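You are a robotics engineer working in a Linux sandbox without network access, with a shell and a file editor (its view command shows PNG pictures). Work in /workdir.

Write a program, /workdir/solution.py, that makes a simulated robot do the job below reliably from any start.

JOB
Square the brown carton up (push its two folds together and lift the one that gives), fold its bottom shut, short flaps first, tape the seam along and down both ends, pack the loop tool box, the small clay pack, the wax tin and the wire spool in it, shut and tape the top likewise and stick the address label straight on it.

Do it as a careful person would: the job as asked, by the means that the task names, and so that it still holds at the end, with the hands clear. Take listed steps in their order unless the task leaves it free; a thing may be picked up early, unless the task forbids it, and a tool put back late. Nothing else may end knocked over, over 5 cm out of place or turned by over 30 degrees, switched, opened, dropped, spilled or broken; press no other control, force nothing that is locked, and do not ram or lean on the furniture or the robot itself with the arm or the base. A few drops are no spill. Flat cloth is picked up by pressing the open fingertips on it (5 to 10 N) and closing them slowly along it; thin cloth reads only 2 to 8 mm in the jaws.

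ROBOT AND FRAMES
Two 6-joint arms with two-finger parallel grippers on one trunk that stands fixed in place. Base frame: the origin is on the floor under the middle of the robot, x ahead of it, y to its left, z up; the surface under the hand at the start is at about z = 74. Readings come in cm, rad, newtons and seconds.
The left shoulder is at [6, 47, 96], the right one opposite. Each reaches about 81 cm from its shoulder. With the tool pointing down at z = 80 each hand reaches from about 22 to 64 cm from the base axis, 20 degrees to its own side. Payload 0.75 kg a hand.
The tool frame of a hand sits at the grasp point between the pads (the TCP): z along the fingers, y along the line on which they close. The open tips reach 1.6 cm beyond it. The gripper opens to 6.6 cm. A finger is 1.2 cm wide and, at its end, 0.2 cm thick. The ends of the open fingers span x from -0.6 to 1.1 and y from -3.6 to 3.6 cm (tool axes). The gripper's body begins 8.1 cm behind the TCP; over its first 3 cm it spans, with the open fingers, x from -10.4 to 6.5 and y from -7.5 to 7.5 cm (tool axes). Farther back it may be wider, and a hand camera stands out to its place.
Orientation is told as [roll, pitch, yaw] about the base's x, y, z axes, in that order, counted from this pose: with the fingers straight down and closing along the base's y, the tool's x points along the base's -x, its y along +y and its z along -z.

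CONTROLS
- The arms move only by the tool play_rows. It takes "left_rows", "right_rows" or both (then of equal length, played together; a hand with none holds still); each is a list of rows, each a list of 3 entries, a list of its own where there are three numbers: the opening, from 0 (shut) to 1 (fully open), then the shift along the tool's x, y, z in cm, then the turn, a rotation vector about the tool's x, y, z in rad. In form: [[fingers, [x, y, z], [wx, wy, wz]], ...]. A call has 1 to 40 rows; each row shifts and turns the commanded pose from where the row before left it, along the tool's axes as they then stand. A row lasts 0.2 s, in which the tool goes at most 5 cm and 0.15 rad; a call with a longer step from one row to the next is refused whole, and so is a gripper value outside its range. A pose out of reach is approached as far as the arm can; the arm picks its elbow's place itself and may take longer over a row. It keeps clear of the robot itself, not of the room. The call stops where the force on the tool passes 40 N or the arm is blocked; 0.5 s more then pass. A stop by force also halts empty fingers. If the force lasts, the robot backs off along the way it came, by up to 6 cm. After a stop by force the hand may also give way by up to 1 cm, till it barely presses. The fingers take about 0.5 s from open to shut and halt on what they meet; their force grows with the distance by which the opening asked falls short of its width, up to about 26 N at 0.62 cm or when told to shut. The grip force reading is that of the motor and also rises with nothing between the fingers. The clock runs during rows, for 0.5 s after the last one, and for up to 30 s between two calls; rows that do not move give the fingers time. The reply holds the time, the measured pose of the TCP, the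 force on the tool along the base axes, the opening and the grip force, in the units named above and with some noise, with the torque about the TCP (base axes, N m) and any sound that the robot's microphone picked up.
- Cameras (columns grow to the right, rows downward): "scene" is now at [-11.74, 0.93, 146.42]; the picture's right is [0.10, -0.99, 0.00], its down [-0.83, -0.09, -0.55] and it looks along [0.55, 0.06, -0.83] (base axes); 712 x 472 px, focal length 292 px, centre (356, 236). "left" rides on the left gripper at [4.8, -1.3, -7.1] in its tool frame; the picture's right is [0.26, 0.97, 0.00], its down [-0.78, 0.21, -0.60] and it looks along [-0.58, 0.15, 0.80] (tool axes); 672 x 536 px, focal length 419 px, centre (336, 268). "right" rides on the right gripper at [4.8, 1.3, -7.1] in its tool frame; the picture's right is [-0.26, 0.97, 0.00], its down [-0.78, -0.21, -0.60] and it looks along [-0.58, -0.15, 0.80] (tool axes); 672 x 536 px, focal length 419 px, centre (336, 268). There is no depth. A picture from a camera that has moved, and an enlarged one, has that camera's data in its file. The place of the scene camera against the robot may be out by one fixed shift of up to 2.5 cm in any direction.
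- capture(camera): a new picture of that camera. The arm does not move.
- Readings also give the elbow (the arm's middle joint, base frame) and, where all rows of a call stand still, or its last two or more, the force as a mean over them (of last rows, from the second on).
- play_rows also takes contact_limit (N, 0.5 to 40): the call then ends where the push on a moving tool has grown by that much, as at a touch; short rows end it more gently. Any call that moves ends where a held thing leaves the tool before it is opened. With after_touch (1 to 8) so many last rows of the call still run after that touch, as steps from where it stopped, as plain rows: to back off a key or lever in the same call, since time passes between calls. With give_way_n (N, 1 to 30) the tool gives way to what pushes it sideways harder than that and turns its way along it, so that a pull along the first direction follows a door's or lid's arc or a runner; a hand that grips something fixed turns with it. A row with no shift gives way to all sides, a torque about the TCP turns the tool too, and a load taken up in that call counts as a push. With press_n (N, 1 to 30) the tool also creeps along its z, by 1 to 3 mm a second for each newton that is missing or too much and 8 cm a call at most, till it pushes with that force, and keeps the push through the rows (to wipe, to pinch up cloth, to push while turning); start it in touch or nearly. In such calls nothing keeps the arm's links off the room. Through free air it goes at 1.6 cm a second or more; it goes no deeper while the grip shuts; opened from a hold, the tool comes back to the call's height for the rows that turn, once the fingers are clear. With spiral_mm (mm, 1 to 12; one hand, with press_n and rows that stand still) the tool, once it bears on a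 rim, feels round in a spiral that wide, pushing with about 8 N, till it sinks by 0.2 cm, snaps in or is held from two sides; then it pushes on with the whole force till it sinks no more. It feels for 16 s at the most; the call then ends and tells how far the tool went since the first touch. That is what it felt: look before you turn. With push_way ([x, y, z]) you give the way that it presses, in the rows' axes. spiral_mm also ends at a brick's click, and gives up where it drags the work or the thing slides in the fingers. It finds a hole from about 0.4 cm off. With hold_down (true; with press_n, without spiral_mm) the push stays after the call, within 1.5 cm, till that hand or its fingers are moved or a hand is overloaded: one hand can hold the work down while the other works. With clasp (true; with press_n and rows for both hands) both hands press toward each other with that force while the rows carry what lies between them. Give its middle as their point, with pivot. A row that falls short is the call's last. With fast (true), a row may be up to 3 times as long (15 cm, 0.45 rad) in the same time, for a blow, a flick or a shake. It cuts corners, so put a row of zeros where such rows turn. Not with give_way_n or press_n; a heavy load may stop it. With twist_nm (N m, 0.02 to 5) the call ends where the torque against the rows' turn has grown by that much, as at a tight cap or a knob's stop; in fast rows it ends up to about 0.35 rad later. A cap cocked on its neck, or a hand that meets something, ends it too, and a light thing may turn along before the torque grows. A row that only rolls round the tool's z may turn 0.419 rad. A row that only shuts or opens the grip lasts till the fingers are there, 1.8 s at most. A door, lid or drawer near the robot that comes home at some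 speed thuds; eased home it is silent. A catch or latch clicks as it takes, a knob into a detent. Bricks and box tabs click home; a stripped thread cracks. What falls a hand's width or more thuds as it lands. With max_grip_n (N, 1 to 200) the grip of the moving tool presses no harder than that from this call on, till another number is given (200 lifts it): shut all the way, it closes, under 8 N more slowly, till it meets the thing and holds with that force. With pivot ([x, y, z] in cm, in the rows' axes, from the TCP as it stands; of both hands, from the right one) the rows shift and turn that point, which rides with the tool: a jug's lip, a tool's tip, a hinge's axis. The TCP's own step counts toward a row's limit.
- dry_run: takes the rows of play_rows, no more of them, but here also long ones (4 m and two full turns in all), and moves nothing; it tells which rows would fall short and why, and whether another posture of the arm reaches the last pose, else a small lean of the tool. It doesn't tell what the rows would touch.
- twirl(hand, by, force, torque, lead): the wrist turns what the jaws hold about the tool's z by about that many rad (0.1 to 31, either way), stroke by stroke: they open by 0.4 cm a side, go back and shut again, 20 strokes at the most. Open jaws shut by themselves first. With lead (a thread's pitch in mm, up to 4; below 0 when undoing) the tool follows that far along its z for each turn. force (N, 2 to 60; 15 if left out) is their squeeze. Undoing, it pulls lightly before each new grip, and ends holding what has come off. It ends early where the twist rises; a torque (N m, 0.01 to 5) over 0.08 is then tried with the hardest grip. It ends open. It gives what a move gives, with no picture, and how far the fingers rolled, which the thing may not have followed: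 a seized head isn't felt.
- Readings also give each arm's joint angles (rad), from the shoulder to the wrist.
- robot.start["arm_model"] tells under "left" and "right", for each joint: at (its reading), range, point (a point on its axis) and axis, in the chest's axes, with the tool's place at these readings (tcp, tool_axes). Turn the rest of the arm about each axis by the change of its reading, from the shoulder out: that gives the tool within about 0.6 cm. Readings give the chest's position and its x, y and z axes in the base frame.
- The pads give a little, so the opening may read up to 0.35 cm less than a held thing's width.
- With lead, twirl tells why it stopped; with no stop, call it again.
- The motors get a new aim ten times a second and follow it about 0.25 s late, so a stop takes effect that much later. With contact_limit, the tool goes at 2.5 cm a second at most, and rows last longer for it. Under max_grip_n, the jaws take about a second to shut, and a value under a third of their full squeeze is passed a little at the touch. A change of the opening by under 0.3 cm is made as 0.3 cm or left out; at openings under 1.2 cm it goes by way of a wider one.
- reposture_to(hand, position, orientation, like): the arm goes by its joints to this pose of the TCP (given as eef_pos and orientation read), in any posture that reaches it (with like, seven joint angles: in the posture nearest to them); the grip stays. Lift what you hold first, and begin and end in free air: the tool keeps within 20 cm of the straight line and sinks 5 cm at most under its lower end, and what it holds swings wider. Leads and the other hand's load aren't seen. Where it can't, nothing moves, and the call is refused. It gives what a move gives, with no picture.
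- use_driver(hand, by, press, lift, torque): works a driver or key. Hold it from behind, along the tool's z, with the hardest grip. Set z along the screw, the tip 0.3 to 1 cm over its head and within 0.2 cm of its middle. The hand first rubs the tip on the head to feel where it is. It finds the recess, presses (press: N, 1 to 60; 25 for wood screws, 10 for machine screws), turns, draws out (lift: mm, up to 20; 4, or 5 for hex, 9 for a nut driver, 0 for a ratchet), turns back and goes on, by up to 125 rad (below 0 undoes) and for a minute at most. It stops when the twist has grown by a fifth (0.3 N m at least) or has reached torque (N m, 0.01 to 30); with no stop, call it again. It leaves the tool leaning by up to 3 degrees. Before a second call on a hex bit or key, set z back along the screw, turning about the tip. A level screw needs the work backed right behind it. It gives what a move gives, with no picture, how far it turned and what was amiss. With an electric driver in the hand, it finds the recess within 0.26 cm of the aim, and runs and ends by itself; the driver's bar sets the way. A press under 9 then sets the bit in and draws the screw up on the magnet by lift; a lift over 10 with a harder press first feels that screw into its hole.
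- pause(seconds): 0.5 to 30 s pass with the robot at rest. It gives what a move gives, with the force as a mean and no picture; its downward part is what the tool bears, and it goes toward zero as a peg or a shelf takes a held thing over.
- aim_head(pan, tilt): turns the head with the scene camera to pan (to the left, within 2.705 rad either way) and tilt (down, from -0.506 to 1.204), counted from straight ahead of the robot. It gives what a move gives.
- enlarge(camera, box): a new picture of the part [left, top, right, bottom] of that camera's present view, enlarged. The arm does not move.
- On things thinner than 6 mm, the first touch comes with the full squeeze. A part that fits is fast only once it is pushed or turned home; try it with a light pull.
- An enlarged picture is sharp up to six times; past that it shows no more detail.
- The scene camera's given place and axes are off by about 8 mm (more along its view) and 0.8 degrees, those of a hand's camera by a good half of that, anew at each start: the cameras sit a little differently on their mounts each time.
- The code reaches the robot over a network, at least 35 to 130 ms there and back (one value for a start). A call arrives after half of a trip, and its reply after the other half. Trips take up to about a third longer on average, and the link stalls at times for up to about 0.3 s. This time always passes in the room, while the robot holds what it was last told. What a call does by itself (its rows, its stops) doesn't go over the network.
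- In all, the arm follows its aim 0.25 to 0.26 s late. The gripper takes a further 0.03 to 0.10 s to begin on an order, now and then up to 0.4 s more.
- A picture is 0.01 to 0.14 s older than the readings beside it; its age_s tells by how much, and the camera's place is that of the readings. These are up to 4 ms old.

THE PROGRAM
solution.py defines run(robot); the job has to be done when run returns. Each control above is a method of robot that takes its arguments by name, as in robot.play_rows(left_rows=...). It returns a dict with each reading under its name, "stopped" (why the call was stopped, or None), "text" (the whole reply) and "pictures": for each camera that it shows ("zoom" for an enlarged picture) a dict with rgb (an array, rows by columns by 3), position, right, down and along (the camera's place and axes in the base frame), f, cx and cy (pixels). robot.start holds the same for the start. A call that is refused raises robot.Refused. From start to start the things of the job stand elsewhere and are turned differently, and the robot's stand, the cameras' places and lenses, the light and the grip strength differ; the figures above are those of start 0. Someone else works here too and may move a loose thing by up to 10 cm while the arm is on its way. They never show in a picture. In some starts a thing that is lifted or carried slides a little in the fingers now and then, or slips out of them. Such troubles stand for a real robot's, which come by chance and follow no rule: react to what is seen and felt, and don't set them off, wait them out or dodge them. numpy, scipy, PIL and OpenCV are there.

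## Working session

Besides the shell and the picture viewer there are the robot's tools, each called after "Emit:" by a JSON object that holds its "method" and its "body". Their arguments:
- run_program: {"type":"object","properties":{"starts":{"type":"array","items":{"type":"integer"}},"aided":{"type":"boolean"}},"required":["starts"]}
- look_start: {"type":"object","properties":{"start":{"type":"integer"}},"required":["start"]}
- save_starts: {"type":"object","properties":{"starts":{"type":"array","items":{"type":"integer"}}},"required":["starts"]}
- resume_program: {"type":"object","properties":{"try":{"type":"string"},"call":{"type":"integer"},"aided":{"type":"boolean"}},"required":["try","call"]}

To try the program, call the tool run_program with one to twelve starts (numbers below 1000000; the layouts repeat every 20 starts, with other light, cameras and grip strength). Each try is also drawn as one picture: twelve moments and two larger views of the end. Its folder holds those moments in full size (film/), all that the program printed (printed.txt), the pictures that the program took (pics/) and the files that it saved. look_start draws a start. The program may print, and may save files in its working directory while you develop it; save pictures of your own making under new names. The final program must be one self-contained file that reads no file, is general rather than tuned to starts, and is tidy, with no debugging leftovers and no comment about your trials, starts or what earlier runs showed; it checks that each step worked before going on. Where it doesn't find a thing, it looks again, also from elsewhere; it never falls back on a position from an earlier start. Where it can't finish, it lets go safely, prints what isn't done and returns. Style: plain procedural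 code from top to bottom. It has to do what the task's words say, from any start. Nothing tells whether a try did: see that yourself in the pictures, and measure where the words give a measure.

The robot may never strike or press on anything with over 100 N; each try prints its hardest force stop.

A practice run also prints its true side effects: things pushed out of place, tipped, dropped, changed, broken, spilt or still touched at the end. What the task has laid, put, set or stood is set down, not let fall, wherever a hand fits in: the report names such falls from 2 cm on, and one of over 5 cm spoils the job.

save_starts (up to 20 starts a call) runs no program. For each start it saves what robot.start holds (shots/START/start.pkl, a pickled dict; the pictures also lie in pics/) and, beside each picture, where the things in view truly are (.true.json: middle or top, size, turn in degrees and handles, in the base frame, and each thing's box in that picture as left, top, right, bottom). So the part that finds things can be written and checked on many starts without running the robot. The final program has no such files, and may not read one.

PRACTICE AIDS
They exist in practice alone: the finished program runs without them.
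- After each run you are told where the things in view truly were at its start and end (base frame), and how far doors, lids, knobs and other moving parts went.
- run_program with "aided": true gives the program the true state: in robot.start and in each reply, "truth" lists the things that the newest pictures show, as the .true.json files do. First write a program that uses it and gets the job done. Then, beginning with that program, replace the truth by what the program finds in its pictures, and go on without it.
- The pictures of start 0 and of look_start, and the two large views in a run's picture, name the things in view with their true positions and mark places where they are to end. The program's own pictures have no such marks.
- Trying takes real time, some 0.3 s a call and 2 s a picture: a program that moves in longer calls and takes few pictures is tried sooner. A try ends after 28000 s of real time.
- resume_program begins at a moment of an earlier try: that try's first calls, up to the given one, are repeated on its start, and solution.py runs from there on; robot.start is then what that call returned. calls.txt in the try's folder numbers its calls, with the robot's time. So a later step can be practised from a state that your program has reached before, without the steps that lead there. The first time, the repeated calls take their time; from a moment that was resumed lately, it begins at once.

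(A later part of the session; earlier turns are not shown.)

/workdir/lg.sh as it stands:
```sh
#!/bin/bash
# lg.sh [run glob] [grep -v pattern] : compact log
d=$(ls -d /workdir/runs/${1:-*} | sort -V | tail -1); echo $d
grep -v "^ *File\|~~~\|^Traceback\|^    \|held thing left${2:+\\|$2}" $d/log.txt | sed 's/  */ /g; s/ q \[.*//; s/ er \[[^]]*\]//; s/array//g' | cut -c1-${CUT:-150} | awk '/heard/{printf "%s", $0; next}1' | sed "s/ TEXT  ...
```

```bash
cd /workdir; cat dev/front.py
```

```text
from job import *


# ---------------------------------------------------------------- surveying the table

def look_for_item(robot, name):
    last = [(*S['things'][name][:2], 13)] if name in S['things'] else []
    look_for(robot, name, lambda shot, *where: find_item(shot, name, *where), last + [(43, 21, 23), (42, 45, 22), (42, -20, 22)])


def look_for_label(robot):
    last = [(*S['things']['label'][:2], 12)] if 'label' in S['things'] else []
    look_for(robot, 'label', find_label, last + [(53, 16, 14), (48, 20, 24)])


def note_flat(place):
    S['flat'], S['things']['carton'] = place, (*place, LENGTH + WIDTH, WALL + 2 * FLAP, 0, 1.2)


def get_bearings(robot):
    note_flat(calibrate(robot))
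    S['overview'] = take(robot, 'scene')
    S['edge'] = table_edge(S['overview'])
    S['station'] = vec(np.clip(S['edge'] + 6.5, 33.5, 37), -10.4, 13.5)
    return True


def survey(robot):
    look_for_gun(robot)
    look_for_label(robot)
    shot = close_up(robot, vec(45, 25, TABLE), 29)
    find_tub(shot, (46, 45), 14)
    for name in ITEMS:
        if not find_item(shot, name, (43, 21), 23):
            look_for_item(robot, name)
    plan_room()
    return True


# ---------------------------------------------------------------- picking the items
# The style of a grasp is the tool's lean along the item, its tilt across it and how far from the middle it grips.

USUAL = (16, 0, 0)


def in_hand(place, lean, tilt, slide):
    """The tool's pose on an item that lies at a place."""
    R = rz(place[2]) @ rx(tilt) @ leaning(vec(1, 0, 0), lean, vec(1, 0, 0))
    return at(placed(vec(slide - lean / 50, 0, 0.9 + abs(tilt) / 30), place), R)


def item_place(name):
    return vec(*S['things'][name][:3])


def item_opening(name, play=2.2):
    return min(1, (ITEMS[name][0][1] + play) / 6.6)


def over_item(p, R):
    """The pose from which the hand's camera sees the item that the given pose would grip."""
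    return p + 11.5 * UP + 6 * unit(R[:, 0] * vec(1, 1, 0)), R


def grasp_merit(name, place, style):
    """Above zero where the left hand can reach an item at a place and fits in there."""
    p, R = in_hand(place, *style)
    reach = ease('left', [(p, R), (p + 9 * UP, R), over_item(p, R)])
    if reach < 0:
        return reach - 5
    points = hull(p, R, item_opening(name))
    room = min(clearance(points, others(name)), points[:len(BODY_POINTS), 2].min() - TABLE)
    return min(room, 12 * reach, 1.8) + 0.1 * reach


def best_grasp(name, place, styles):
    """The merit, the place with the yaw that the hand takes, and the style of the best grasp."""
    turned = [place + vec(0, 0, angle) for angle in range(0, 360, 20 if ITEMS[name][0][2] else 180)]
    choices = [(grasp_merit(name, place, style), place, style) for place in turned for style in styles]
    return max(choices, key=lambda choice: choice[0] - np.abs(np.subtract(choice[2], USUAL)) @ vec(0.004, 0.025, 0.06))


def all_styles(name):
    spare = (ITEMS[name][0][0] - ITEMS[name][0][1]) / 2.1
    return [(lean, tilt, slide) for lean in (-25, -12, 0, 16, 30, 42, 52) for tilt in (-14, 0, 14)
            for slide in {-spare, -spare / 2, 0, spare / 2, spare}]


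def sight_item(robot, name, styles):
    """Brings the left hand over an item, following it if it has been moved; gives its place and the style of the grasp."""
    for _ in range(4):
        merit, known, style = best_grasp(name, item_place(name), styles)
        DEBUG(robot, 'grasp', name, known, merit, style)
        if merit < 0:
            break
        p, R = over_item(*in_hand(known, *style))
        S['left']['grip'] = item_opening(name)
        swing(robot, 'left', p + 7 * UP, R)
        move(robot, 'left', p)
        if not find_item(take(robot, 'left'), name, known, 12):
            look_for_item(robot, name)
        elif np.linalg.norm((item_place(name) - known)[:2]) < 1.5:
            place = item_place(name)
            place[2] = known[2] + (0 if ITEMS[name][0][2] else (place[2] - known[2] + 90) % 180 - 90)
            return place, style
    raise Mishap(f'the {name} lies where it cannot be gripped')


def pick(robot, name, styles):
    place, style = S['grasp'] = sight_item(robot, name, styles)
    p, R = in_hand(place, *style)
    move(robot, 'left', p + 10 * UP, R)
    move(robot, 'left', p + 4.5 * UP)
    settle(robot, 'left')
    shot = take(robot, 'left')
    there = covered(shot, item_colour(shot, name), [solid(S['things'][name], ITEMS[name][2])])[1]
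    DEBUG(robot, 'item', name + ' there', there, shot)
    if there < 0.05:
        raise Mishap(f'the {name} has been moved')
    move(robot, 'left', p, step=0.7)
    settle(robot, 'left', within=0.25, times=1)
    hold('left', name, 2)
    grip(robot, 'left', 0, 7, max_grip_n=12)
    DEBUG(None, 'width', 'left')
    if width('left') > ITEMS[name][0][1] + 0.7:
        hold('left', None)
        raise Mishap(f'the {name} is not held squarely')
    shift(robot, 'left', 5 * UP, step=1)


def release(robot, name):
    hold('left', None)
    grip(robot, 'left', item_opening(name, 1.3), 4, max_grip_n=200)


def set_down(robot, name, place, style, lift):
    """Carries the held item to a place, at least so high, and lets it go there."""
    p, R = in_hand(place, *style)
    shift(robot, 'left', max(0, p[2] + lift - S['left']['aim'][0][2]) * UP)
    swing(robot, 'left', p + lift * UP, R)
    move(robot, 'left', p + 1.5 * UP)
    settle(robot, 'left')
    move(robot, 'left', p - 0.15 * UP, step=0.4)
    S['things'][name] = (*place, *ITEMS[name][0])
    release(robot, name)
    shift(robot, 'left', 18 * UP)


# ---------------------------------------------------------------- making room

def packing_station():
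    return S['station'] + vec(0, 3, -6.5)


def packing_merit(name, place):
    """The merit of the usual grasp when the carton stands ready to be packed."""
    present, S['things']['carton'] = S['things']['carton'], (*packing_station(), 23, 23, 0, 17.5)
    merit = best_grasp(name, place, [USUAL])[0]
    S['things']['carton'] = present
    return merit


def out_of_the_way(thing):
    """How far a thing keeps from the room that the work on the carton needs."""
    return np.maximum(beside(S['room'], thing), S['room'][:, 2] - TABLE - thing[6]).min()


def free_place(name, start, style):
    """A place near by, out of the way of the work, where a held item can be set down and taken again."""
    size, choices = ITEMS[name][0], []
    footprint = solid((0, 0, 0, *size)) - TABLE * UP if size[2] else lattice(*np.outer((*size[:2], 0), (-0.5, 0.5)), spacing=1.5)
    tub = S['things'].get('tub', (46, 37))
    for place in lattice((S['edge'] + 4, 58), (12, tub[1] + 2), (0, 0), spacing=2):
        for place in place + np.outer(range(0, 180, 180 if size[2] else 20), UP):
            points = placed(footprint, place)
            room = min(clearance(points, others(name)), points[:, 0].min() - S['edge'] + 1, out_of_the_way((*place, *size)) + 0.8)
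            if room > 1.8 and (place[0] < tub[0] or place[1] < tub[1] - 9):
                choices.append((min(room, 4) - 0.04 * np.linalg.norm((place - start)[:2]), place))
    for _, place in sorted(choices, key=first, reverse=True):
        merit, place, _ = best_grasp(name, place, [style])
        if min(merit, packing_merit(name, place)) > 0.9:
            return place
    return start


def shift_item(robot, name):
    pick(robot, name, all_styles(name))
    start, style = S['grasp']
    goal = free_place(name, start, style)
    DEBUG(robot, 'goal', name, goal)
    room = min(clearance(np.vstack([solid((*place, *ITEMS[name][0])), hull(*in_hand(place, *style), 1)]) + 5 * UP, others(name))
               for place in np.linspace(start, goal, 12))
    set_down(robot, name, goal, style, 5 if room > 0.8 else 13)


def make_room(robot):
    """Sets aside an item that is in the way, or that the hand could not take later; done when there is none."""
    park(robot, *HANDS)
    shot = close_up(robot, vec(45, 28, TABLE), 32)
    for name in ITEMS:
        if not find_item(shot, name, item_place(name), 12):
            look_for_item(robot, name)
    misplaced = [name for name in ITEMS if out_of_the_way(S['things'][name]) < 0.5 or packing_merit(name, item_place(name)) < 0.4]
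    if misplaced:
        shift_item(robot, max(misplaced, key=lambda name: best_grasp(name, item_place(name), all_styles(name))[0]))
    return not misplaced


# ---------------------------------------------------------------- squaring the carton

def at_left_fold(flat, gap, height, lean, push=0):
    e = rz(flat[2])[:, 0]
    return *at(placed(vec(-18.5 - gap, 0, height), flat), leaning(-e, lean, e)), 0.75, push * e


def at_right_fold(flat, angle, gap, below, push=0):
    e, (c, s) = rz(flat[2])[:, 0], cos_sin(angle)
    return *at(placed(vec(4.1 + 15 * c + gap, 0, 15 * s - below), flat), leaning(e, 4, e)), 0.75, -push * e


def squaring_room(flat):
    """Points that the carton and the hands come to as it is squared."""
    sheet = lattice((-18.7, 18.7), (-12.6, 12.6), (0, 0))
    wall = lattice((0, 10.6), (-12.6, 12.6), (0, 0)) @ [(-1, 0, 0.95), (0, 1, 0), UP] - vec(18.7, 0, 0)
    hands = [at_left_fold(flat, 1.3, 0, 20), at_left_fold(flat, 0.5, 0.2, 38), at_right_fold(flat, 0, 1.3, 0)]
    return np.vstack([placed(np.vstack([sheet, wall]), flat)] + [hull(*pose[:3]) for pose in hands])


def plan_room():
    """Chooses where the flat carton is to be squared, as far from the items as the gun and the feeder allow."""
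    def merit(flat):
        room = clearance(squaring_room(flat), others('carton', *ITEMS))
        return 3 * min(room, 2) - 0.25 * abs(flat[1] + 18) - 0.4 * (flat[0] - near) - 0.1 * abs(flat[2] + 82)

    near = max(37.5, S['edge'] + 9)
    S['goal'] = max(lattice((near, near + 4), (-23, -9), (-20, -14), spacing=1) * vec(1, 1, 5), key=merit)
    sheet = lattice((-18.7, 18.7), (-12.6, 12.6), (0, 0))
    S['room'] = np.vstack([squaring_room(S['goal']), placed(lattice((-11, 11), (-14, 19), (0, 0)), S['station'])]
                          + [placed(sheet, place) for place in np.linspace(S['flat'], S['goal'], 5)[1:]])
    DEBUG(None, 'goal', 'flat', S['flat'], S['goal'], merit(S['goal']))


def slide_flat(robot):
    """Drags the flat carton to its goal under the right hand's fingertips; it turns only while it slides."""
    def pressing(place, height, push):
        return *at(placed(vec(1, 0, height), place), rz(place[2] + 90) @ DOWN), 1, -push * UP

    for attempt in range(6):
        park(robot, *HANDS)
        note_flat(find_flat(robot, S['flat']))
        DEBUG(robot, 'goal', 'flat is', S['flat'])
        flat, goal = S['flat'], S['goal']
        if (np.abs(flat - goal) < vec(1, 1, 4) * (1 + attempt // 3)).all():
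            return
        approach(robot, 'right', *pressing(flat, 3, 0)[:3], 12 * UP)
        play(robot, {'right': [pressing(flat, *key) for key in through([(3, 0), (0.9, 0), (0.9, 12)])]})
        strokes = 1 + int(abs(goal[2] - flat[2]) / 20)
        play(robot, {'right': [pressing(flat + (goal - flat) * t - vec(3, 0, 0) * np.sin(np.pi * strokes * t) ** 2, 0.9, 12)
                               for t in np.linspace(0, 1, 10 + 10 * strokes)]})
        DEBUG(robot, 'dragged', 'right', quiet=True)
        play(robot, {'right': [pressing(goal, *key) for key in through([(0.9, 12), (0.9, 0), (12, 0)])]})
    raise Mishap('the flat carton could not be brought to a free place')


def push_open(robot, start, squeeze):
    """Pushes the folds together and lifts the right one, from an angle till the walls are past upright."""
    def both(keys, count):
        keys = through(keys, count)
        play(robot, {'left': [at_left_fold(flat, gap + (lean - 20) / 45, height + (lean - 20) / 70, lean, push)
                              for _, gap, _, height, lean, push in keys],
                     'right': [at_right_fold(flat, angle, gap, below, push) for angle, gap, below, _, _, push in keys]})

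    flat, angle = S['flat'], max(35, start + 15)
    approach(robot, 'left', *at_left_fold(flat, 1.4, 1.2, 20)[:3], 13 * UP)
    approach(robot, 'right', *at_right_fold(flat, start, 1.4, -1.2)[:3], 13 * UP)
    squeezed, lifted = (start + 2, 0, 0.6, -0.05, 20, squeeze), (angle, 0, 0.6, -0.05, 20, 10)
    both([(start, 1.4, -1.2, 1.2, 20, 0), (start, 1.4, 0.2, -0.05, 20, 0), (start, 0, 0.2, -0.05, 20, 0), squeezed], 5)
    DEBUG(robot, 'squeezed', *HANDS, quiet=True)
    both([squeezed, (start + 10, *squeezed[1:]), lifted], 8)
    DEBUG(robot, 'lifted', *HANDS, quiet=True)
    span = np.linalg.norm(at_right_fold(flat, angle, 0, 0.6)[0] - at_left_fold(flat, 0, 0, 4)[0])
    if np.linalg.norm(tip('right') - tip('left')) > span + 1.2:
        both([lifted, (start, 0, 0.2, -0.05, 20, 8), (start, 1.5, 0, 0, 20, 0), (start, 1.5, -14, 14, 20, 0)], 6)
        raise Mishap('the fold has not given')
    both([lifted, (angle + 20, 0, 1.3, -0.05, 38, 5), (angle + 40, 0, 1.5, -0.05, 38, 3), (100, 0, 1.5, -0.05, 38, 3)], 8)
    DEBUG(robot, 'upright', *HANDS, quiet=True)


def overbend(robot):
    """With the right fingers on the upper right fold, leans the walls far over to the left and eases them back."""
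    e = rz(S['flat'][2])[:, 0]
    R = leaning(-e, 22, e)

    def on_fold(angle, gap, below):
        c, s = cos_sin(angle)
        return placed(vec(3.5 + 15 * c + gap, 0, 15 * s + 0.6 - below), S['flat']) - R @ vec(-0.4, 0, 0.3), R, 0.75, np.zeros(3)

    play(robot, {'right': line(S['right']['aim'], on_fold(103, 0, 1)[:2], 0.5, 0.06)})
    S['left']['push'] = np.zeros(3)
    shift(robot, 'left', 7 * UP - 5 * e)
    shift(robot, 'left', 14 * UP - 8 * e)
    play(robot, {'right': [on_fold(*key) for key in through([(103, 0, 1), (135, 0, 0.6), (130, 0.3, 0), (100, 0.3, 0), (68, 0.3, 0)], 7)]})
    shift(robot, 'right', 3 * e + 12 * UP)


def work_creases(robot, start):
    """With the upper right fold between the open jaws, leans the walls over as far as they go, so that they come to rest square."""
    e, n = rz(S['flat'][2])[:, :2].T

    def astride(angle, beside, below):
        lean, gap = np.interp(angle, [100, 144], [36, 15]), 3.5
        (c, s), (_, top), (_, side) = cos_sin(angle), cos_sin(angle + lean), cos_sin(lean)
        point = vec(3.7 + 15 * c + beside, 0, 15 * s + 0.45 - below) - gap / 2 / s * vec(top + side * c, 0, side * s)
        return at(placed(point, S['flat']), leaning(e, lean, -n), gap / 6.6)

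    approach(robot, 'right', *astride(start, 1.5, -1.2), 6 * UP)
    keys = [(start, 1.5, -1.2), (start + 5, 0, -0.7), (100, 0, -0.6), (120, 0, 0), (144, 0, 0.1)]
    play(robot, {'right': [astride(*key) for key in through(keys, 8)]})
    DEBUG(robot, 'pressed', 'right')
    note(robot.pause(seconds=3))
    play(robot, {'right': [astride(*key) for key in through([keys[-1], (120, 0, -0.2), (90, 0.5, -0.7), (90, 3, -7)], 7)]})


def wall_angle(robot):
    """Looks at the lying carton; gives the angle to which its walls have risen."""
    def offset(skew):
        return 7.5 + HALF_WIDTH * cos_sin(skew)[1]

    park(robot, *HANDS)
    shot = close_up(robot, vec(*S['flat'][:2], TABLE + 6), 27)
    guesses = [vec(*beyond(S['flat'], -offset(skew)) + vec(0, 0, 90), skew, 0, 0, 0, 0) for skew in (-80, -55, -15)]
    S['carton'], edges, brown = max((fit_carton(shot, guess, 'lying', range(4)) for guess in guesses), key=lambda fit: fit[1] + fit[2])
    DEBUG(robot, 'carton', S['carton'], edges, brown, shot)
    note_flat(beyond(S['carton'][:3] - vec(0, 0, 90), offset(S['carton'][SKEW])))
    return 90 + S['carton'][SKEW]


def square_up(robot):
    """Opens the carton, or goes on bending its creases; done when it rests square."""
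    angle = wall_angle(robot) if S['attempt'] else 0
    if angle < 10:
        slide_flat(robot)
        push_open(robot, 0, (20, 24, 17, 27)[S['attempt'] % 4])
        overbend(robot)
    elif angle < 55:
        push_open(robot, angle, 5)
        overbend(robot)
    elif angle < 83:
        work_creases(robot, angle)
    return angle >= 83


def stand_up(robot):
    """Takes the lying carton by its upper near flap and stands it on its other end."""
    if S['attempt']:
        find_stance(robot, ('lying', 4, 0), ('on flaps', 3, 0))
    if S['stance'] == 'on flaps':
        return True
    look_at_carton(robot)
    e, n = rz(S['carton'][YAW] - 90)[:, :2].T
    hinge = carton_panels(S['carton'], 'lying')[3, 0] - WALL / 2 * n
    lean = turn(-np.radians(15) * e)
    start, R = hinge - 5.6 * lean @ n + 1.5 * e, lean @ axes(rz(10) @ n, x=e)
    place = S['station'] + vec(3, -2.5, 1.5)
    goal, yaw = placed(vec(7.5, -1.5, 25), place), place[YAW] - S['carton'][YAW]
    approach(robot, 'right', start - 7 * R[:, 2] - 1.6 * UP, R, 0.9, 9.6 * UP)
    move(robot, 'right', start, step=1)
    settle(robot, 'right')
    pinch_flap(robot, 'right')
    play(robot, {'right': [(start + (goal - start) * t + 9 * np.sin(np.pi * t ** 0.7) * UP, rz(yaw * t) @ turn(-np.radians(75) * t * e) @ R)
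                           for t in np.linspace(0, 1, 25)[1:]]})
    shift(robot, 'right', -2.2 * UP, step=0.5)
    let_go(robot, 'right')
    S['stance'], S['carton'] = 'on flaps', vec(*place, -5, 0, 0, 0, 0)
    look_at_carton(robot, NEAR, FAR)
    return True
```

```bash
cd /workdir; cat dev/back.py
```

```text
from front import *


# ---------------------------------------------------------------- packing
# For each item: how far beside the seam it goes, on what height it stands, the tool's tilt toward the middle and its colour in there.

PACKING = {'loop tool box': (3.2, 0, 14, 'green'), 'clay pack': (-3.2, 0, -14, 'pale'),
           'wire spool': (3, 2.6, 10, 'blue'), 'wax tin': (-3.2, 3.3, -10, 'red')}


def spread_flaps(robot):
    """Bends the long flaps so far outward that the hand fits between them."""
    look_at_carton(robot, *ALL_FLAPS)
    bend_long_flaps(robot, packing_station(), 4.5, -55)
    for hand in HANDS:
        let_go(robot, hand)
    look_at_carton(robot, *ALL_FLAPS)
    return S['carton'][[NEAR, FAR]].max() < -12


def put_in(robot, name, box):
    """Sets a held item down in the middle of the carton, where the short flaps will not sweep."""
    (c, u, w), (aside, level, tilt, _), (offset, facing) = box, PACKING[name], in_hand(vec(0, 0, 0), *USUAL)

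    def holding(along, height, share):
        R = turn(-np.radians(tilt * share) * u) @ axes(UP, x=u)
        floor = TABLE + 0.9 + level + share * ITEMS[name][0][1] / 2 * abs(cos_sin(tilt)[1])
        return vec(*c[:2], floor + height * (17.5 - level)) + along * u + aside * share * w + R @ (offset - TABLE * UP), R @ facing

    shift(robot, 'left', 10 * UP)
    path = [holding(*key) for key in through([(20, 1, 0), (10, 1, 0), (3, 1, 0), (0.5, 0.6, 0.3), (0, 0.35, 0.9), (0, 0.12, 1)], 4)]
    swing(robot, 'left', *holding(22, 1, 0))
    play(robot, {'left': path})
    settle(robot, 'left')
    DEBUG(robot, 'over', 'left', quiet=True)
    move(robot, 'left', *holding(0, 0, 1), step=0.5)
    DEBUG(robot, 'down', 'left')
    release(robot, name)
    withdraw(robot, 'left', 3, 0)
    play(robot, {'left': path[-6:3:-1]})


def over_carton(along):
    c, u, _ = box_at(S['carton'])
    return at(c + along * u + 10.5 * UP, leaning(u, 14, u))


def is_packed(robot, name):
    """Looks into the carton from the left hand for a fair patch of an item's colour."""
    move(robot, 'left', *over_carton(7.5))
    shot = take(robot, 'left')
    inside = solid((*S['carton'][:3], WIDTH - 1, LENGTH - 3, 0, 4), 4)
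    share = covered(shot, np.float32(colours(shot)[PACKING[name][3]] > 0.5), [inside])[1]
    DEBUG(robot, 'packed', name, shot, share)
    if share > 0.025:
        del S['things'][name]
    return share > 0.025


def pack(robot, name):
    box = look_at_carton(robot, *ALL_FLAPS)
    if not find_item(close_up(robot, vec(*item_place(name)[:2], TABLE + 2), 19), name, item_place(name), 13):
        swing(robot, 'left', *over_carton(22))
        if is_packed(robot, name):
            return True
        park(robot, 'left')
    if best_grasp(name, item_place(name), [USUAL])[0] < 0:
        shift_item(robot, name)
        return False
    pick(robot, name, [USUAL])
    put_in(robot, name, box)
    return is_packed(robot, name)


# ---------------------------------------------------------------- the label

def on_label(point, yaw, pitch, skew):
    """The pose with the jaws flat on a point of the label, which runs on toward yaw and down by pitch."""
    return at(point, rz(yaw) @ ry(pitch) @ rz(skew) @ axes([1, 0, 0], y=-UP))


def at_label(skew, back=0, up=0, ahead=0):
    """The pose for pinching the label's free end, with the hand skewed in its plane; or so far off it."""
    place = S['things']['label'][:3]
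    point = vec(1.2 + skew / 130 - LABEL[0] / 2 + ahead, 0, LABEL[3] + up) - back * rz(skew)[:, 0]
    return on_label(placed(point, place), place[2], 14, skew)


def label_skew():
    """The least skew at which the hand comes to the label clear of all else."""
    def merit(skew):
        path = [at_label(skew), at_label(skew, 3, 0.5), at_label(skew, 4, 4.5), at_label(skew, 0, 11, 2)]
        room = min(clearance(hull(*point, 0.35), others('label', 'feeder')) for point in path)
        return min(room, 30 * ease('left', path, -1), 3) + skew / 100

    DEBUG(None, 'note', 'skews', [merit(skew) for skew in range(0, -46, -15)])
    return max(range(0, -46, -15), key=merit)


def take_label(robot):
    """Pinches the label's free end and peels it off upward."""
    look_for_label(robot)
    S['skew'] = skew = label_skew()
    rebend(robot, 'left', *at_label(skew, 6, 17), -1)
    S['left']['grip'] = 1
    move(robot, 'left', *at_label(skew, 7, 11))
    known = S['things']['label'][:2]
    seen = spot_label(take(robot, 'left'), known, 12, LABEL[3], 0.15)
    if seen is None or np.linalg.norm(seen[:2] - known) > 2:
        raise Mishap('the label is not where it was')
    approach(robot, 'left', *at_label(skew, 3, 0.5), 0.35, 4 * UP)
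    move(robot, 'left', *at_label(skew), step=0.5)
    settle(robot, 'left')
    DEBUG(robot, 'at', 'left')
    hold('left', 'label')
    grip(robot, 'left', 0, 4)
    move(robot, 'left', *at_label(skew, 0, 6.6, 1.8), step=0.4)
    shift(robot, 'left', 5 * UP, step=0.7)
    DEBUG(robot, 'off', 'left')


def label_on_carton(robot, height=0):
    """The place at which the head sees the label on the carton, or so high over it; or None."""
    c = box_at(S['carton'])[0] + height * UP
    shot = close_up(robot, c, 16)
    DEBUG(robot, 'label', shot)
    return spot_label(shot, c, 7, c[2] + 0.2 - TABLE)


def wiping(middle, along, height, gap, push):
    u = box_at(S['carton'])[1]
    return *at(middle + along * u + height * UP, leaning(-u, 35, u)), max(AJAR, gap / 6.6), -push * UP


def lay_label(robot):
    """Lowers the label till its free end lies on the carton, pins that with the right hand, lets the other end go and dabs it down."""
    (c, u, w), skew = box_at(S['carton']), S['skew']
    middle = c - 3.1 * w - skew / 25 * u + 0.2 * UP

    def holding(along, height, pitch):
        return on_label(middle + along * u + height * UP, S['carton'][YAW] - 90, pitch * (1 - skew / 53), skew)

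    swing(robot, 'left', *holding(10, 10, 8))
    move(robot, 'left', *holding(3.4, 6, 8))
    settle(robot, 'left')
    if label_on_carton(robot, 4) is None:
        hold('left', None)
        raise Mishap('the label is not in the left hand')
    play(robot, {'left': [holding(*key) for key in through([(3.4, 6, 8), (3.4, 3.6, 8), (3.9, 2.2, 12), (4.2, 1.3, 16)], 6)]})
    approach(robot, 'right', *wiping(middle, -4.2, 1.5, 0, 0)[:3], 7 * UP - 2 * u)
    keys = [(-4.2, 1.5, 0, 0), (-4.2, 0.3, 0, 0), (-4.2, 0.3, 0, 7)]
    play(robot, {'right': [wiping(middle, *key) for key in through(keys)]})
    DEBUG(robot, 'pinned', *HANDS)
    hold('left', None)
    play(robot, {'left': [(*holding(*key), 0.2) for key in through([(4.2, 1.9, 16), (4.2, 1.9, 16), (7.5, 2.2, 16), (11, 6, 20)], 6)]})
    move(robot, 'left', *holding(16, 18, 10))
    park(robot, 'left')
    keys = keys[:0:-1]
    for along in (-1.5, 1.5):
        keys += [(along - 1.5, 2, 0, 0), (along, 1.2, 0, 0), (along, 0.3, 0, 4), (along, 0.3, 0, 0)]
    play(robot, {'right': [wiping(middle, *key) for key in through(keys + [(1.5, 7, 0, 0)])]})


def put_label_on(robot):
    bring_to_station(robot)
    if label_on_carton(robot) is None:
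        S['things']['carton'] = (*S['carton'][:3], WIDTH + 1, LENGTH + 1, 0, WALL + 0.5)
        take_label(robot)
        lay_label(robot)
        park(robot, *HANDS)
    return label_on_carton(robot) is not None


def rub_label_down(robot):
    """With the carton held, wipes along the label's middle and its edges; then checks that it lies straight."""
    box = look_at_carton(robot)
    place = label_on_carton(robot)
    if place is None:
        return False
    middle, keys = vec(*place[:2], box[0][2] + 0.2), [(5, 2.5, 0, 0)]
    hold_far_flap(robot, box)
    approach(robot, 'right', *wiping(middle, *keys[0])[:3], 7 * UP - 2 * box[1])
    for gap in (0, 4.6):
        keys += [(5, 2.5, gap, 0), (5, 0.3, gap, 0), *[(along, 0.3, gap, 7) for along in (5, 2, -1.5, -5)], (-5, 0.3, gap, 0), (-5, 2.5, gap, 0)]
    play(robot, {'right': [wiping(middle, *key) for key in through(keys)]})
    withdraw(robot, 'right', 6, 5)
    lift_left_hand(robot, box[2])
    look_at_carton(robot)
    place = label_on_carton(robot)
    return place is not None and abs((place[YAW] - S['carton'][YAW]) % 180 - 90) < 8


# ---------------------------------------------------------------- the job

def put_down(robot, hand):
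    held = S[hand]['holds']
    if held == 'tape gun':
        lift_gun(robot, box_at(S['carton']))
        return_gun(robot)
    elif held == 'label':
        shift(robot, hand, 8 * UP)
        lay_label(robot)
    elif held in ITEMS:
        set_down(robot, held, *S['grasp'], 20)


def get_clear(robot, hand):
    hold(hand, None)
    grip(robot, hand, max(0.6, min(1, (width(hand) + 1) / 6.6)), 3, max_grip_n=200)
    if pose(hand)[0][2] < 104:
        withdraw(robot, hand, 5, 1)
        shift(robot, hand, max(0, 102 - S[hand]['aim'][0][2]) * UP)
    park(robot, hand)


def recover(robot):
    """Puts down what the hands hold and takes them clear, the right one first."""
    for hand, action in product(HANDS[::-1], (put_down, get_clear)):
        for _ in range(3):
            for each in HANDS:
                anchor(robot, each)
                rest(each)
            with suppress(Mishap, robot.Refused):
                action(robot, hand)
                break


def persist(robot, what, step, tries):
    """Repeats a step till its check passes."""
    for S['attempt'] in range(tries):
        try:
            if step(robot):
                return True
        except (Mishap, robot.Refused) as trouble:
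            print(f'While trying to {what}: {trouble}')
            DEBUG(robot, 'mishap', trouble)
            recover(robot)
    return False


def shutting(end):
    return [(f"fold the {end}'s short flaps", fold_short_flaps, 3), (f"fold the {end}'s long flaps", fold_long_flaps, 3),
            (f'tape the {end}', tape_seam, 3)]


STEPS = [('calibrate on the flat carton', get_bearings, 3), ('find the things', survey, 2), ('make room', make_room, 12),
         ('square the carton up', square_up, 9), ('stand it up', stand_up, 3), *shutting('bottom'), ('turn it over', turn_over, 6),
         ('spread its long flaps', spread_flaps, 3), *[(f'pack the {name}', partial(pack, name=name), 6) for name in PACKING],
         *shutting('top'), ('put the label on', put_label_on, 4), ('rub it down, straight', rub_label_down, 2)]


def run(robot):
    begin(robot)
    for k, step in enumerate(STEPS):
        if not persist(robot, *step):
            print('Not done:', '; '.join(what for what, _, _ in STEPS[k:]))
            return
    print('The carton is packed, taped and labelled.')
```

```bash
cd /workdir; for s in 37 38 39; do echo; CUT=170 TAIL=400 ./lg.sh 113_start$s | awk '/== done (6|15) /{p=1; buf=""} p{buf=buf"\n"$0} /== (done (7|16)|FAILED)/{p=0; last=buf} END{print last}' | head -60; done
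```

```text
== done 15 fold the top's long flaps tries 1 call 744 t 1490.2
[747] carton [ 33.4 -10.3 13.1 2.4 51. 51. 94. 100.5] 0.68 0.92 
[755] carton [ 33.6 -10.3 12.9 1.7 90. 90. 90. 90. ] 0.56 0.91 lt94 lw88 ft90 bt91 lb90 fb90 bb90 rt99
[758] gun 0.68 [ 42.5 -50.1 6. ] None
[761] gun 0.71 [ 42.5 -50. 6. ] None
[776] tape [ -1.6 -4.5 -32. ] r [-2. 0.1 -4.8] F [ -2. -5. -10.] L [-2. 3. 16.] w 2.23
[777] tape wall r [-2.6 -0.3 1.7] F [ -1. -0. -11.] L [-0. 0. 15.] w 2.87
[779] tape down r [ 1.2 -0.6 0.5] F [ 2. -1. 1.] L [ 0. 2. 16.] w 2.31
[781] MISHAP the roller has snagged
[781] at l tip [32.4 -4. 84.2] e [ 0.3 0.5 -0.2] F [-2. 2. 17.] w 4.33
[781] at r tip [ 37. -14.8 103.3] e [ 0.4 -1.1 -1.1] F [ -0. -11. -3.] w 2.79
where roll:419 < tape_seam:512
[809] gun 0.69 [ 45.3 -49.7 6.4] None
[812] carton [ 33.5 -10.1 13.1 2.1 51.5 52.5 90. 90. ] 0.68 0.93 
[820] carton [ 33.6 -10.1 13.1 1.7 90. 90. 90. 90. ] 0.55 0.90 lt94 lw88 ft90 bt91 lb90 fb90 bb90 rt99
[823] gun 0.70 [ 45.4 -49.9 6.4] None
[833] tape [ -1.6 -4.5 -32. ] r [-1.7 -0.3 -4.6] F [ -2. -2. -10.] L [ 1. -6. 16.] w 2.18
 [834] rip, snap, rip, snap, rip, rip[834] tape wall r [1.8 0.1 6. ] F [ -0. 1. -11.] L [-0. -5. 16.] w 2.3
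[836] tape down r [2.5 0.7 2.4] F [ 1. -3. 21.] L [ 2. -5. 14.] w 2.18
 [837] rip [839] rip[839] tape [9. 1.2 7. ] r [8.9 0.2 2.2] F [-0. -7. 16.] L [ 1. -4. 16.] w 2.19
 [846] rip [847] rip [848] rip [849] rip [850] rip [851] rip[851] tape [22.2 1.2 7. ] r [22.2 0. 1.6] F [-0. -7. 12.] L [ 1. 0. 14.] w 2.19
[855] tape [24.4 -2. 55. ] r [24.6 -0.1 -2. ] F [ -0. -10. -3.] L [ 0. -0. 13.] w 2.19
[857] tape wall r [18.4 0.3 9.3] F [-4. -2. -2.] L [ 4. -0. 20.] w 3.08
 [858] snap [859] STOP stopped in row 6 (right hand): the arm was blocked; the commanded pose is now the measured one
 [859] rip[859] MISHAP stopped in row 6 (right hand): the arm was blocked; the commanded pose is now the measured one
[859] at l tip [37.6 0.4 84.5] e [ 0.1 0.1 -0.1] F [-2. 1. 1.] w 1.65
[859] at r tip [29.7 16.3 89.3] e [-0.4 -0. -3.3] F [-0. -8. -2.] w 2.65
where roll_on:400 < tape_left_wall:480 < tape_seam:517
 [863] snap[889] gun 0.69 [ 47.2 -49.3 6.1] None
[892] carton [ 35.8 -12.6 21.6 2.4 85.5 86. 90. 90. ] 0.64 0.99 
[898] clasp l tip [28.1 0.5 81.4] e [ 0.1 0.2 -0.2] F [-4. 13. 4.] w 0.83
[898] clasp r tip [ 33.9 -22.2 81.5] e [ 0.5 -0.3 -0.1] F [ 4. -17. 2.] w 6.6
[903] carton [ 34. -10. 12.8 1.7 90. 37. 90. 90. ] 0.55 1.00 
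[908] carton [ 34. -10. 12.8 3.2 90. 90. 90. 90. ] 0.50 0.90 lt94 lw88 ft90 bt90 lb90 fb90 bb90 rt99
[911] gun 0.71 [ 47.2 -49.5 6.8] None
[926] tape [ -1.6 -4.5 -32. ] r [-1.8 0.2 -4.6] F [-1. -3. -8.] L [-1. 3. 19.] w 2.18
 [927] rip, snap, rip[927] tape wall r [ 2.2 -0. 5.9] F [ -2. 2. -10.] L [-2. 1. 18.] w 2.31
[929] tape down r [3.2 0.9 3.1] F [-0. -2. 27.] L [ 1. -1. 17.] w 2.19
[932] MISHAP the roller has snagged
[932] at l tip [32.4 -4.1 84.3] e [-0.3 0.1 -0.1] F [-2. 2. 17.] w 4.33
[932] at r tip [ 35.6 -11.6 105.2] e [-0.2 0.3 0.7] F [-2. -6. 16.] w 2.7
where roll:419 < tape_seam:512
 [936] snap== FAILED 16 tape the top tries 3 call 957 t 1875.0 gun [54.3, -47.4] 7.0


== done 6 fold the bottom's long flaps tries 1 call 337 t 744.4
[340] carton [ 33.3 -10.6 10.5 -1.7 51.5 50. 95. 99.5] 0.66 0.96 rb100
[348] carton [ 33.2 -10.6 10.7 -2.4 90. 90. 90. 90. ] 0.54 0.92 lb95 lw87 fb90 bb91 rb100 lt0 ft0 bt0
[351] gun 0.67 [ 40. -51. 3.5] None
[365] tape [ -1.6 -4.5 -32. ] r [-1.5 0.2 -4.1] F [-3. -4. -1.] L [-0. 0. 17.] w 2.18
 [366] rip, rip[366] tape wall r [ 0.7 -0.2 4.4] F [ 1. 2. -9.] L [-1. 1. 17.] w 2.46
 [368] rip[368] tape down r [2.5 0.1 2.2] F [ 2. -1. 12.] L [ 1. -7. 14.] w 2.18
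[371] tape [9. 1.2 7. ] r [ 8.9 -0.1 2.1] F [ 1. -6. 9.] L [ 0. -3. 17.] w 2.18
 [380] snap[384] tape [22.2 1.2 7. ] r [22.3 -0.2 1.2] F [-0. -7. 4.] L [ 1. -1. 16.] w 2.18
[388] tape [24.4 -2. 55. ] r [24.6 0.2 -2.1] F [ -0. -13. -4.] L [-0. 0. 16.] w 2.18
 [390] rip[390] tape wall r [18.6 0. 7.3] F [-3. 12. -5.] L [ 0. 1. 20.] w 2.78
[391] tape cut r [26.1 0.3 -6.7] F [ 2. 11. -6.] L [ 1. 1. 19.] w 2.66
 [392] snap[407] carton [ 35.9 -12.1 21.6 0.8 90. 90. 90. 90. ] 0.63 1.00 rb100
[408] note tint [ 3.4 -0. -0.2 -0.1 -0.1 -0. -0.1 -0.1 -0. ]
[411] note tint [0.1 1.8 1.8]
[415] note tint [3.1 3.1 3.3]
[419] gun 0.68 [ 41.7 -51.1 3.5] ('err', ([-9. , -2.7]), 0)
[422] carton [ 35.9 -12.1 21.6 0.8 90. 88.5 90. 90. ] 0.63 1.00 rb100
[432] clasp l tip [33.8 1.8 86.3] e [ 0.3 0.2 -0.1] F [-2. 13. 2.] w 0.71
[432] clasp r tip [ 39. -20.7 86.4] e [ 0.1 -0.1 0. ] F [ 5. -16. 2.] w 6.58
[437] carton [ 33.9 -10.4 12. 0.8 90. 88.5 90. 90. ] 0.62 1.00 rb100
[444] carton [ 33.9 -10.6 12.2 -0.4 90. 90. 90. 90. ] 0.53 0.91 lb95 lw90 fb91 bb91 rb100 lt0 ft0 bt0
[447] gun 0.67 [ 42.3 -50.9 2.4] None
[459] tape [ -1.6 -4.5 -32. ] r [-1.5 -0.1 -4.6] F [-1. -2. -6.] L [ 1. 1. 18.] w 2.18
 [460] rip[460] tape wall r [1.1 0.1 5.3] F [ -1. 1. -10.] L [-1. 0. 18.] w 2.39
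[462] tape down r [2.5 0.3 2.2] F [ 0. -1. 14.] L [ 2. -5. 15.] w 2.18
 [465] snap[465] tape [9. 1.2 7. ] r [9. 0.1 2.1] F [-1. -8. 11.] L [ 0. -1. 17.] w 2.18
 [473] rip [474] rip [475] rip [476] rip [477] rip[478] tape [22.2 1.2 7. ] r [22.3 -0.2 1.3] F [-0. -6. 6.] L [-1. 0. 16.] w 2.18
 [479] rip[482] tape [24.4 -2. 55. ] r [24.5 -0. -2. ] F [ 0. -11. -3.] L [ 1. -0. 14.] w 2.18
 [484] rip[484] tape wall r [18.4 0.2 9.3] F [-3. 10. -0.] L [ 1. -1. 20.] w 2.88
[485] tape cut r [26.5 0.3 -6.9] F [ 1. 10. -7.] L [-0. -2. 19.] w 2.71
 [487] snap[501] carton [ 35.9 -11.4 20.8 0.4 90. 90. 90. 90. ] 0.60 1.00 rb103
[502] note tint [ 3.3 -0.1 -0.1 3.3 3.2 3.2 3.3 3.4 3.4]
[505] note tint [1.7 1.6 1.7]
[509] note tint [3.3 3.3 3.2]
[513] gun 0.68 [ 42.2 -51.2 4.6] ('err', ([-8.9, -2.8]), 0)
[516] carton [ 35.9 -11.4 20.8 0.4 90. 90. 90. 90. ] 0.60 1.00 rb103
[526] clasp l tip [33.6 1.7 86.2] e [ 0.1 0.1 -0.2] F [-3. 16. 3.] w 0.79
[526] clasp r tip [ 39.1 -20.7 86.3] e [ 0.3 -0.1 -0.1] F [ 6. -19. 0.] w 6.58
[531] carton [ 34.1 -10.3 12. 0.4 87. 87. 90. 90. ] 0.61 1.00 rb103
[537] carton [ 34.2 -10.5 11.6 -0.4 90. 90. 90. 90. ] 0.52 0.92 lb103 lw90 bb91 fb91 lt0 rb103 bt1 ft0
[540] gun 0.67 [ 42.8 -51.2 2.8] None
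[551] tape [ -1.6 -4.5 -32. ] r [-1.5 0.2 -4.4] F [-1. -2. -6.] L [ 0. -1. 19.] w 2.18
 [552] rip, rip[552] tape wall r [ 1.2 -0.2 5. ] F [ 1. 1. -10.] L [ 0. -1. 19.] w 2.4
 [553] STOP stopped in row 9 (left hand): the force on the tool passed its limit at 40 N (the readings are from after the stop); the commanded pose is now the mea
 [553] rip[553] MISHAP stopped in row 9 (left hand): the force on the tool passed its limit at 40 N (the readings are from after the stop); the commanded pose is now the measured o
[553] at l tip [32.9 -4.3 91.6] e [ 0.1 0.1 -0.2] F [-0. 0. -0.] w 4.3
[553] at r tip [ 40.3 -31.2 110.8] e [ 2.5 -11.3 -2.6] F [1. 1. 0.] w 3.1
where roll_on:400 < tape_right_wall:464 < tape_seam:511
 [560] snap== FAILED 7 tape the bottom tries 3 call 578 t 1232.1 gun [51.2, -48.4] 4.0


== done 15 fold the top's long flaps tries 1 call 602 t 1271.6
[605] carton [ 33.2 -10.5 13.3 1.9 51.5 51. 97.5 85.5] 0.68 0.94 
[611] carton [ 33.2 -10.5 13.3 0.9 90. 90. 90. 90. ] 0.55 0.89 lt98 lw88 ft90 bt90 lb90 fb90 bb90 rt90
[614] gun 0.65 [ 36.3 -45.8 5.2] None
[617] gun 0.67 [ 36.3 -45.8 5.2] None
[630] tape [ -1.6 -4.5 -32. ] r [-1.6 -0. -4.5] F [-3. -3. -2.] L [ 0. -3. 18.] w 2.19
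 [631] rip, snap, rip, snap, rip, snap[631] tape wall r [ 2.1 -0.2 6.3] F [ 0. 0. -10.] L [ 0. -4. 16.] w 2.27
[633] tape down r [2.5 0.2 2.2] F [ 1. 1. 14.] L [ 2. -6. 15.] w 2.19
[636] tape [9. 1.2 7. ] r [9. 0.1 2.2] F [ 1. -7. 13.] L [ 1. -4. 18.] w 2.19
[651] tape [22.2 1.2 7. ] r [21.5 -0.1 1.6] F [ 0. -9. 7.] L [ 1. -1. 14.] w 2.21
[655] tape [24.4 -2. 55. ] r [24.5 -0. -1.9] F [-1. -6. -2.] L [ 1. -0. 15.] w 2.19
[657] tape wall r [18.6 0.2 9.4] F [-4. -2. 1.] L [ 0. 1. 20.] w 3.02
 [659] rip[659] tape wall r [18.5 0.7 9.7] F [-4. -2. 0.] L [ 2. 0. 18.] w 2.97
[660] tape cut r [26.3 1. -6.4] F [ 1. 9. -8.] L [ 0. 1. 20.] w 2.7
 [663] snap[676] carton [ 33.9 -11.2 16.5 2.1 90. 90. 90. 90. ] 0.53 0.94 
[677] note tint [-0.1 -0.1 -0.2 -0.2 -0.1 -0.1 -0.1 -0.2 0.4]
[680] note tint [ 0.1 -0.1 0.9]
[684] note tint [ 0. -0.1 3.6]
[688] gun 0.71 [ 36.7 -45.6 6.5] ('err', ([-8.7, -2.7]), 0)
[691] carton [ 33.9 -11.1 16.5 2.1 52.5 52.5 90. 90. ] 0.67 0.94 
[697] carton [ 33.9 -11.2 16.5 0.9 90. 90. 90. 90. ] 0.55 0.88 lt98 lw88 ft90 bt90 lb90 fb90 bb90 rt90
[700] gun 0.67 [ 37. -45.4 5.2] None
[713] tape [ -1.6 -4.5 -32. ] r [-1.5 0.2 -4.2] F [ 2. 0. -5.] L [-1. -0. 18.] w 2.19
 [714] rip, snap, rip, snap[714] tape wall r [ 2.4 -0.6 6.4] F [ 0. 0. -10.] L [-0. -3. 17.] w 2.24
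[716] tape down r [2.5 0.1 2.3] F [ 1. 2. 15.] L [ 1. -5. 15.] w 2.19
[719] tape [9. 1.2 7. ] r [8.9 0. 2.3] F [-0. -6. 13.] L [-0. -1. 17.] w 2.19
[734] tape [22.2 1.2 7. ] r [22.1 0.1 1.6] F [-0. -6. 7.] L [ 2. -2. 15.] w 2.19
[738] tape [24.4 -2. 55. ] r [24.6 0. -1.9] F [ 0. -10. -2.] L [ 1. -0. 16.] w 2.19
[740] tape wall r [18.6 0.2 9.3] F [-3. -0. -1.] L [-2. -0. 19.] w 3.0
[742] tape wall r [18.5 0.8 9.7] F [-4. 1. -1.] L [ 2. 0. 22.] w 3.05
 [744] rip, snap, rip[744] tape wall r [18.3 -0.3 9.4] F [-3. -3. -2.] L [ 0. -1. 21.] w 3.0
 [745] rip[745] tape cut r [26. -0.2 -6.3] F [ 1. 8. -7.] L [ 1. -1. 20.] w 2.67
 [747] snap[761] carton [ 35. -11.8 21. 2.4 90. 90. 90. 90. ] 0.54 0.94 
[762] note tint [-0.1 -0.1 -0.1 -0.2 -0.1 -0.1 -0.1 -0.3 -0.1]
[765] note tint [0.2 0.2 1.3]
[769] note tint [-0. -0.1 3.3]
[773] gun 0.72 [ 37. -45.6 6.5] ('err', ([-8.7, -2.7]), 0)
[776] carton [ 35. -11.8 21. 2.1 52. 52.5 90. 90. ] 0.67 0.95 
[784] clasp l tip [28. 0.6 81.3] e [-0.1 0.3 -0.3] F [-4. 14. 4.] w 0.81
[784] clasp r tip [ 33.7 -22.1 81.6] e [ 0.3 -0.2 -0. ] F [ 6. -17. 0.] w 6.56
[789] carton [ 33.5 -10.2 14.1 2.1 52. 50.5 90. 90. ] 0.67 0.94 
[795] carton [ 33.5 -10.3 14.2 1.5 90. 90. 90. 90. ] 0.56 0.88 lt98 lw88 ft90 bt90 lb90 fb90 bb90 rt90
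[798] gun 0.67 [ 37.4 -45.6 6. ] None
[813] tape [ -1.6 -4.5 -32. ] r [-1.5 0.2 -4.2] F [-1. -2. -3.] L [-1. 0. 19.] w 2.21
[814] MISHAP the tape gun is not in the right hand
[814] at l tip [31.8 -4.4 84.4] e [-0.2 -0.1 0. ] F [-1. 2. 6.] w 4.24
[814] at r tip [ 41.5 -33.9 94.3] e [ 0.2 0.6 -6.7] F [ 1. 1. -3.] w 0.0
where roll_on:400 < tape_right_wall:461 < tape_seam:511
== FAILED 16 tape the top tries 3 call 831 t 1723.9 gun [32.9, -43.4] 55.0
```

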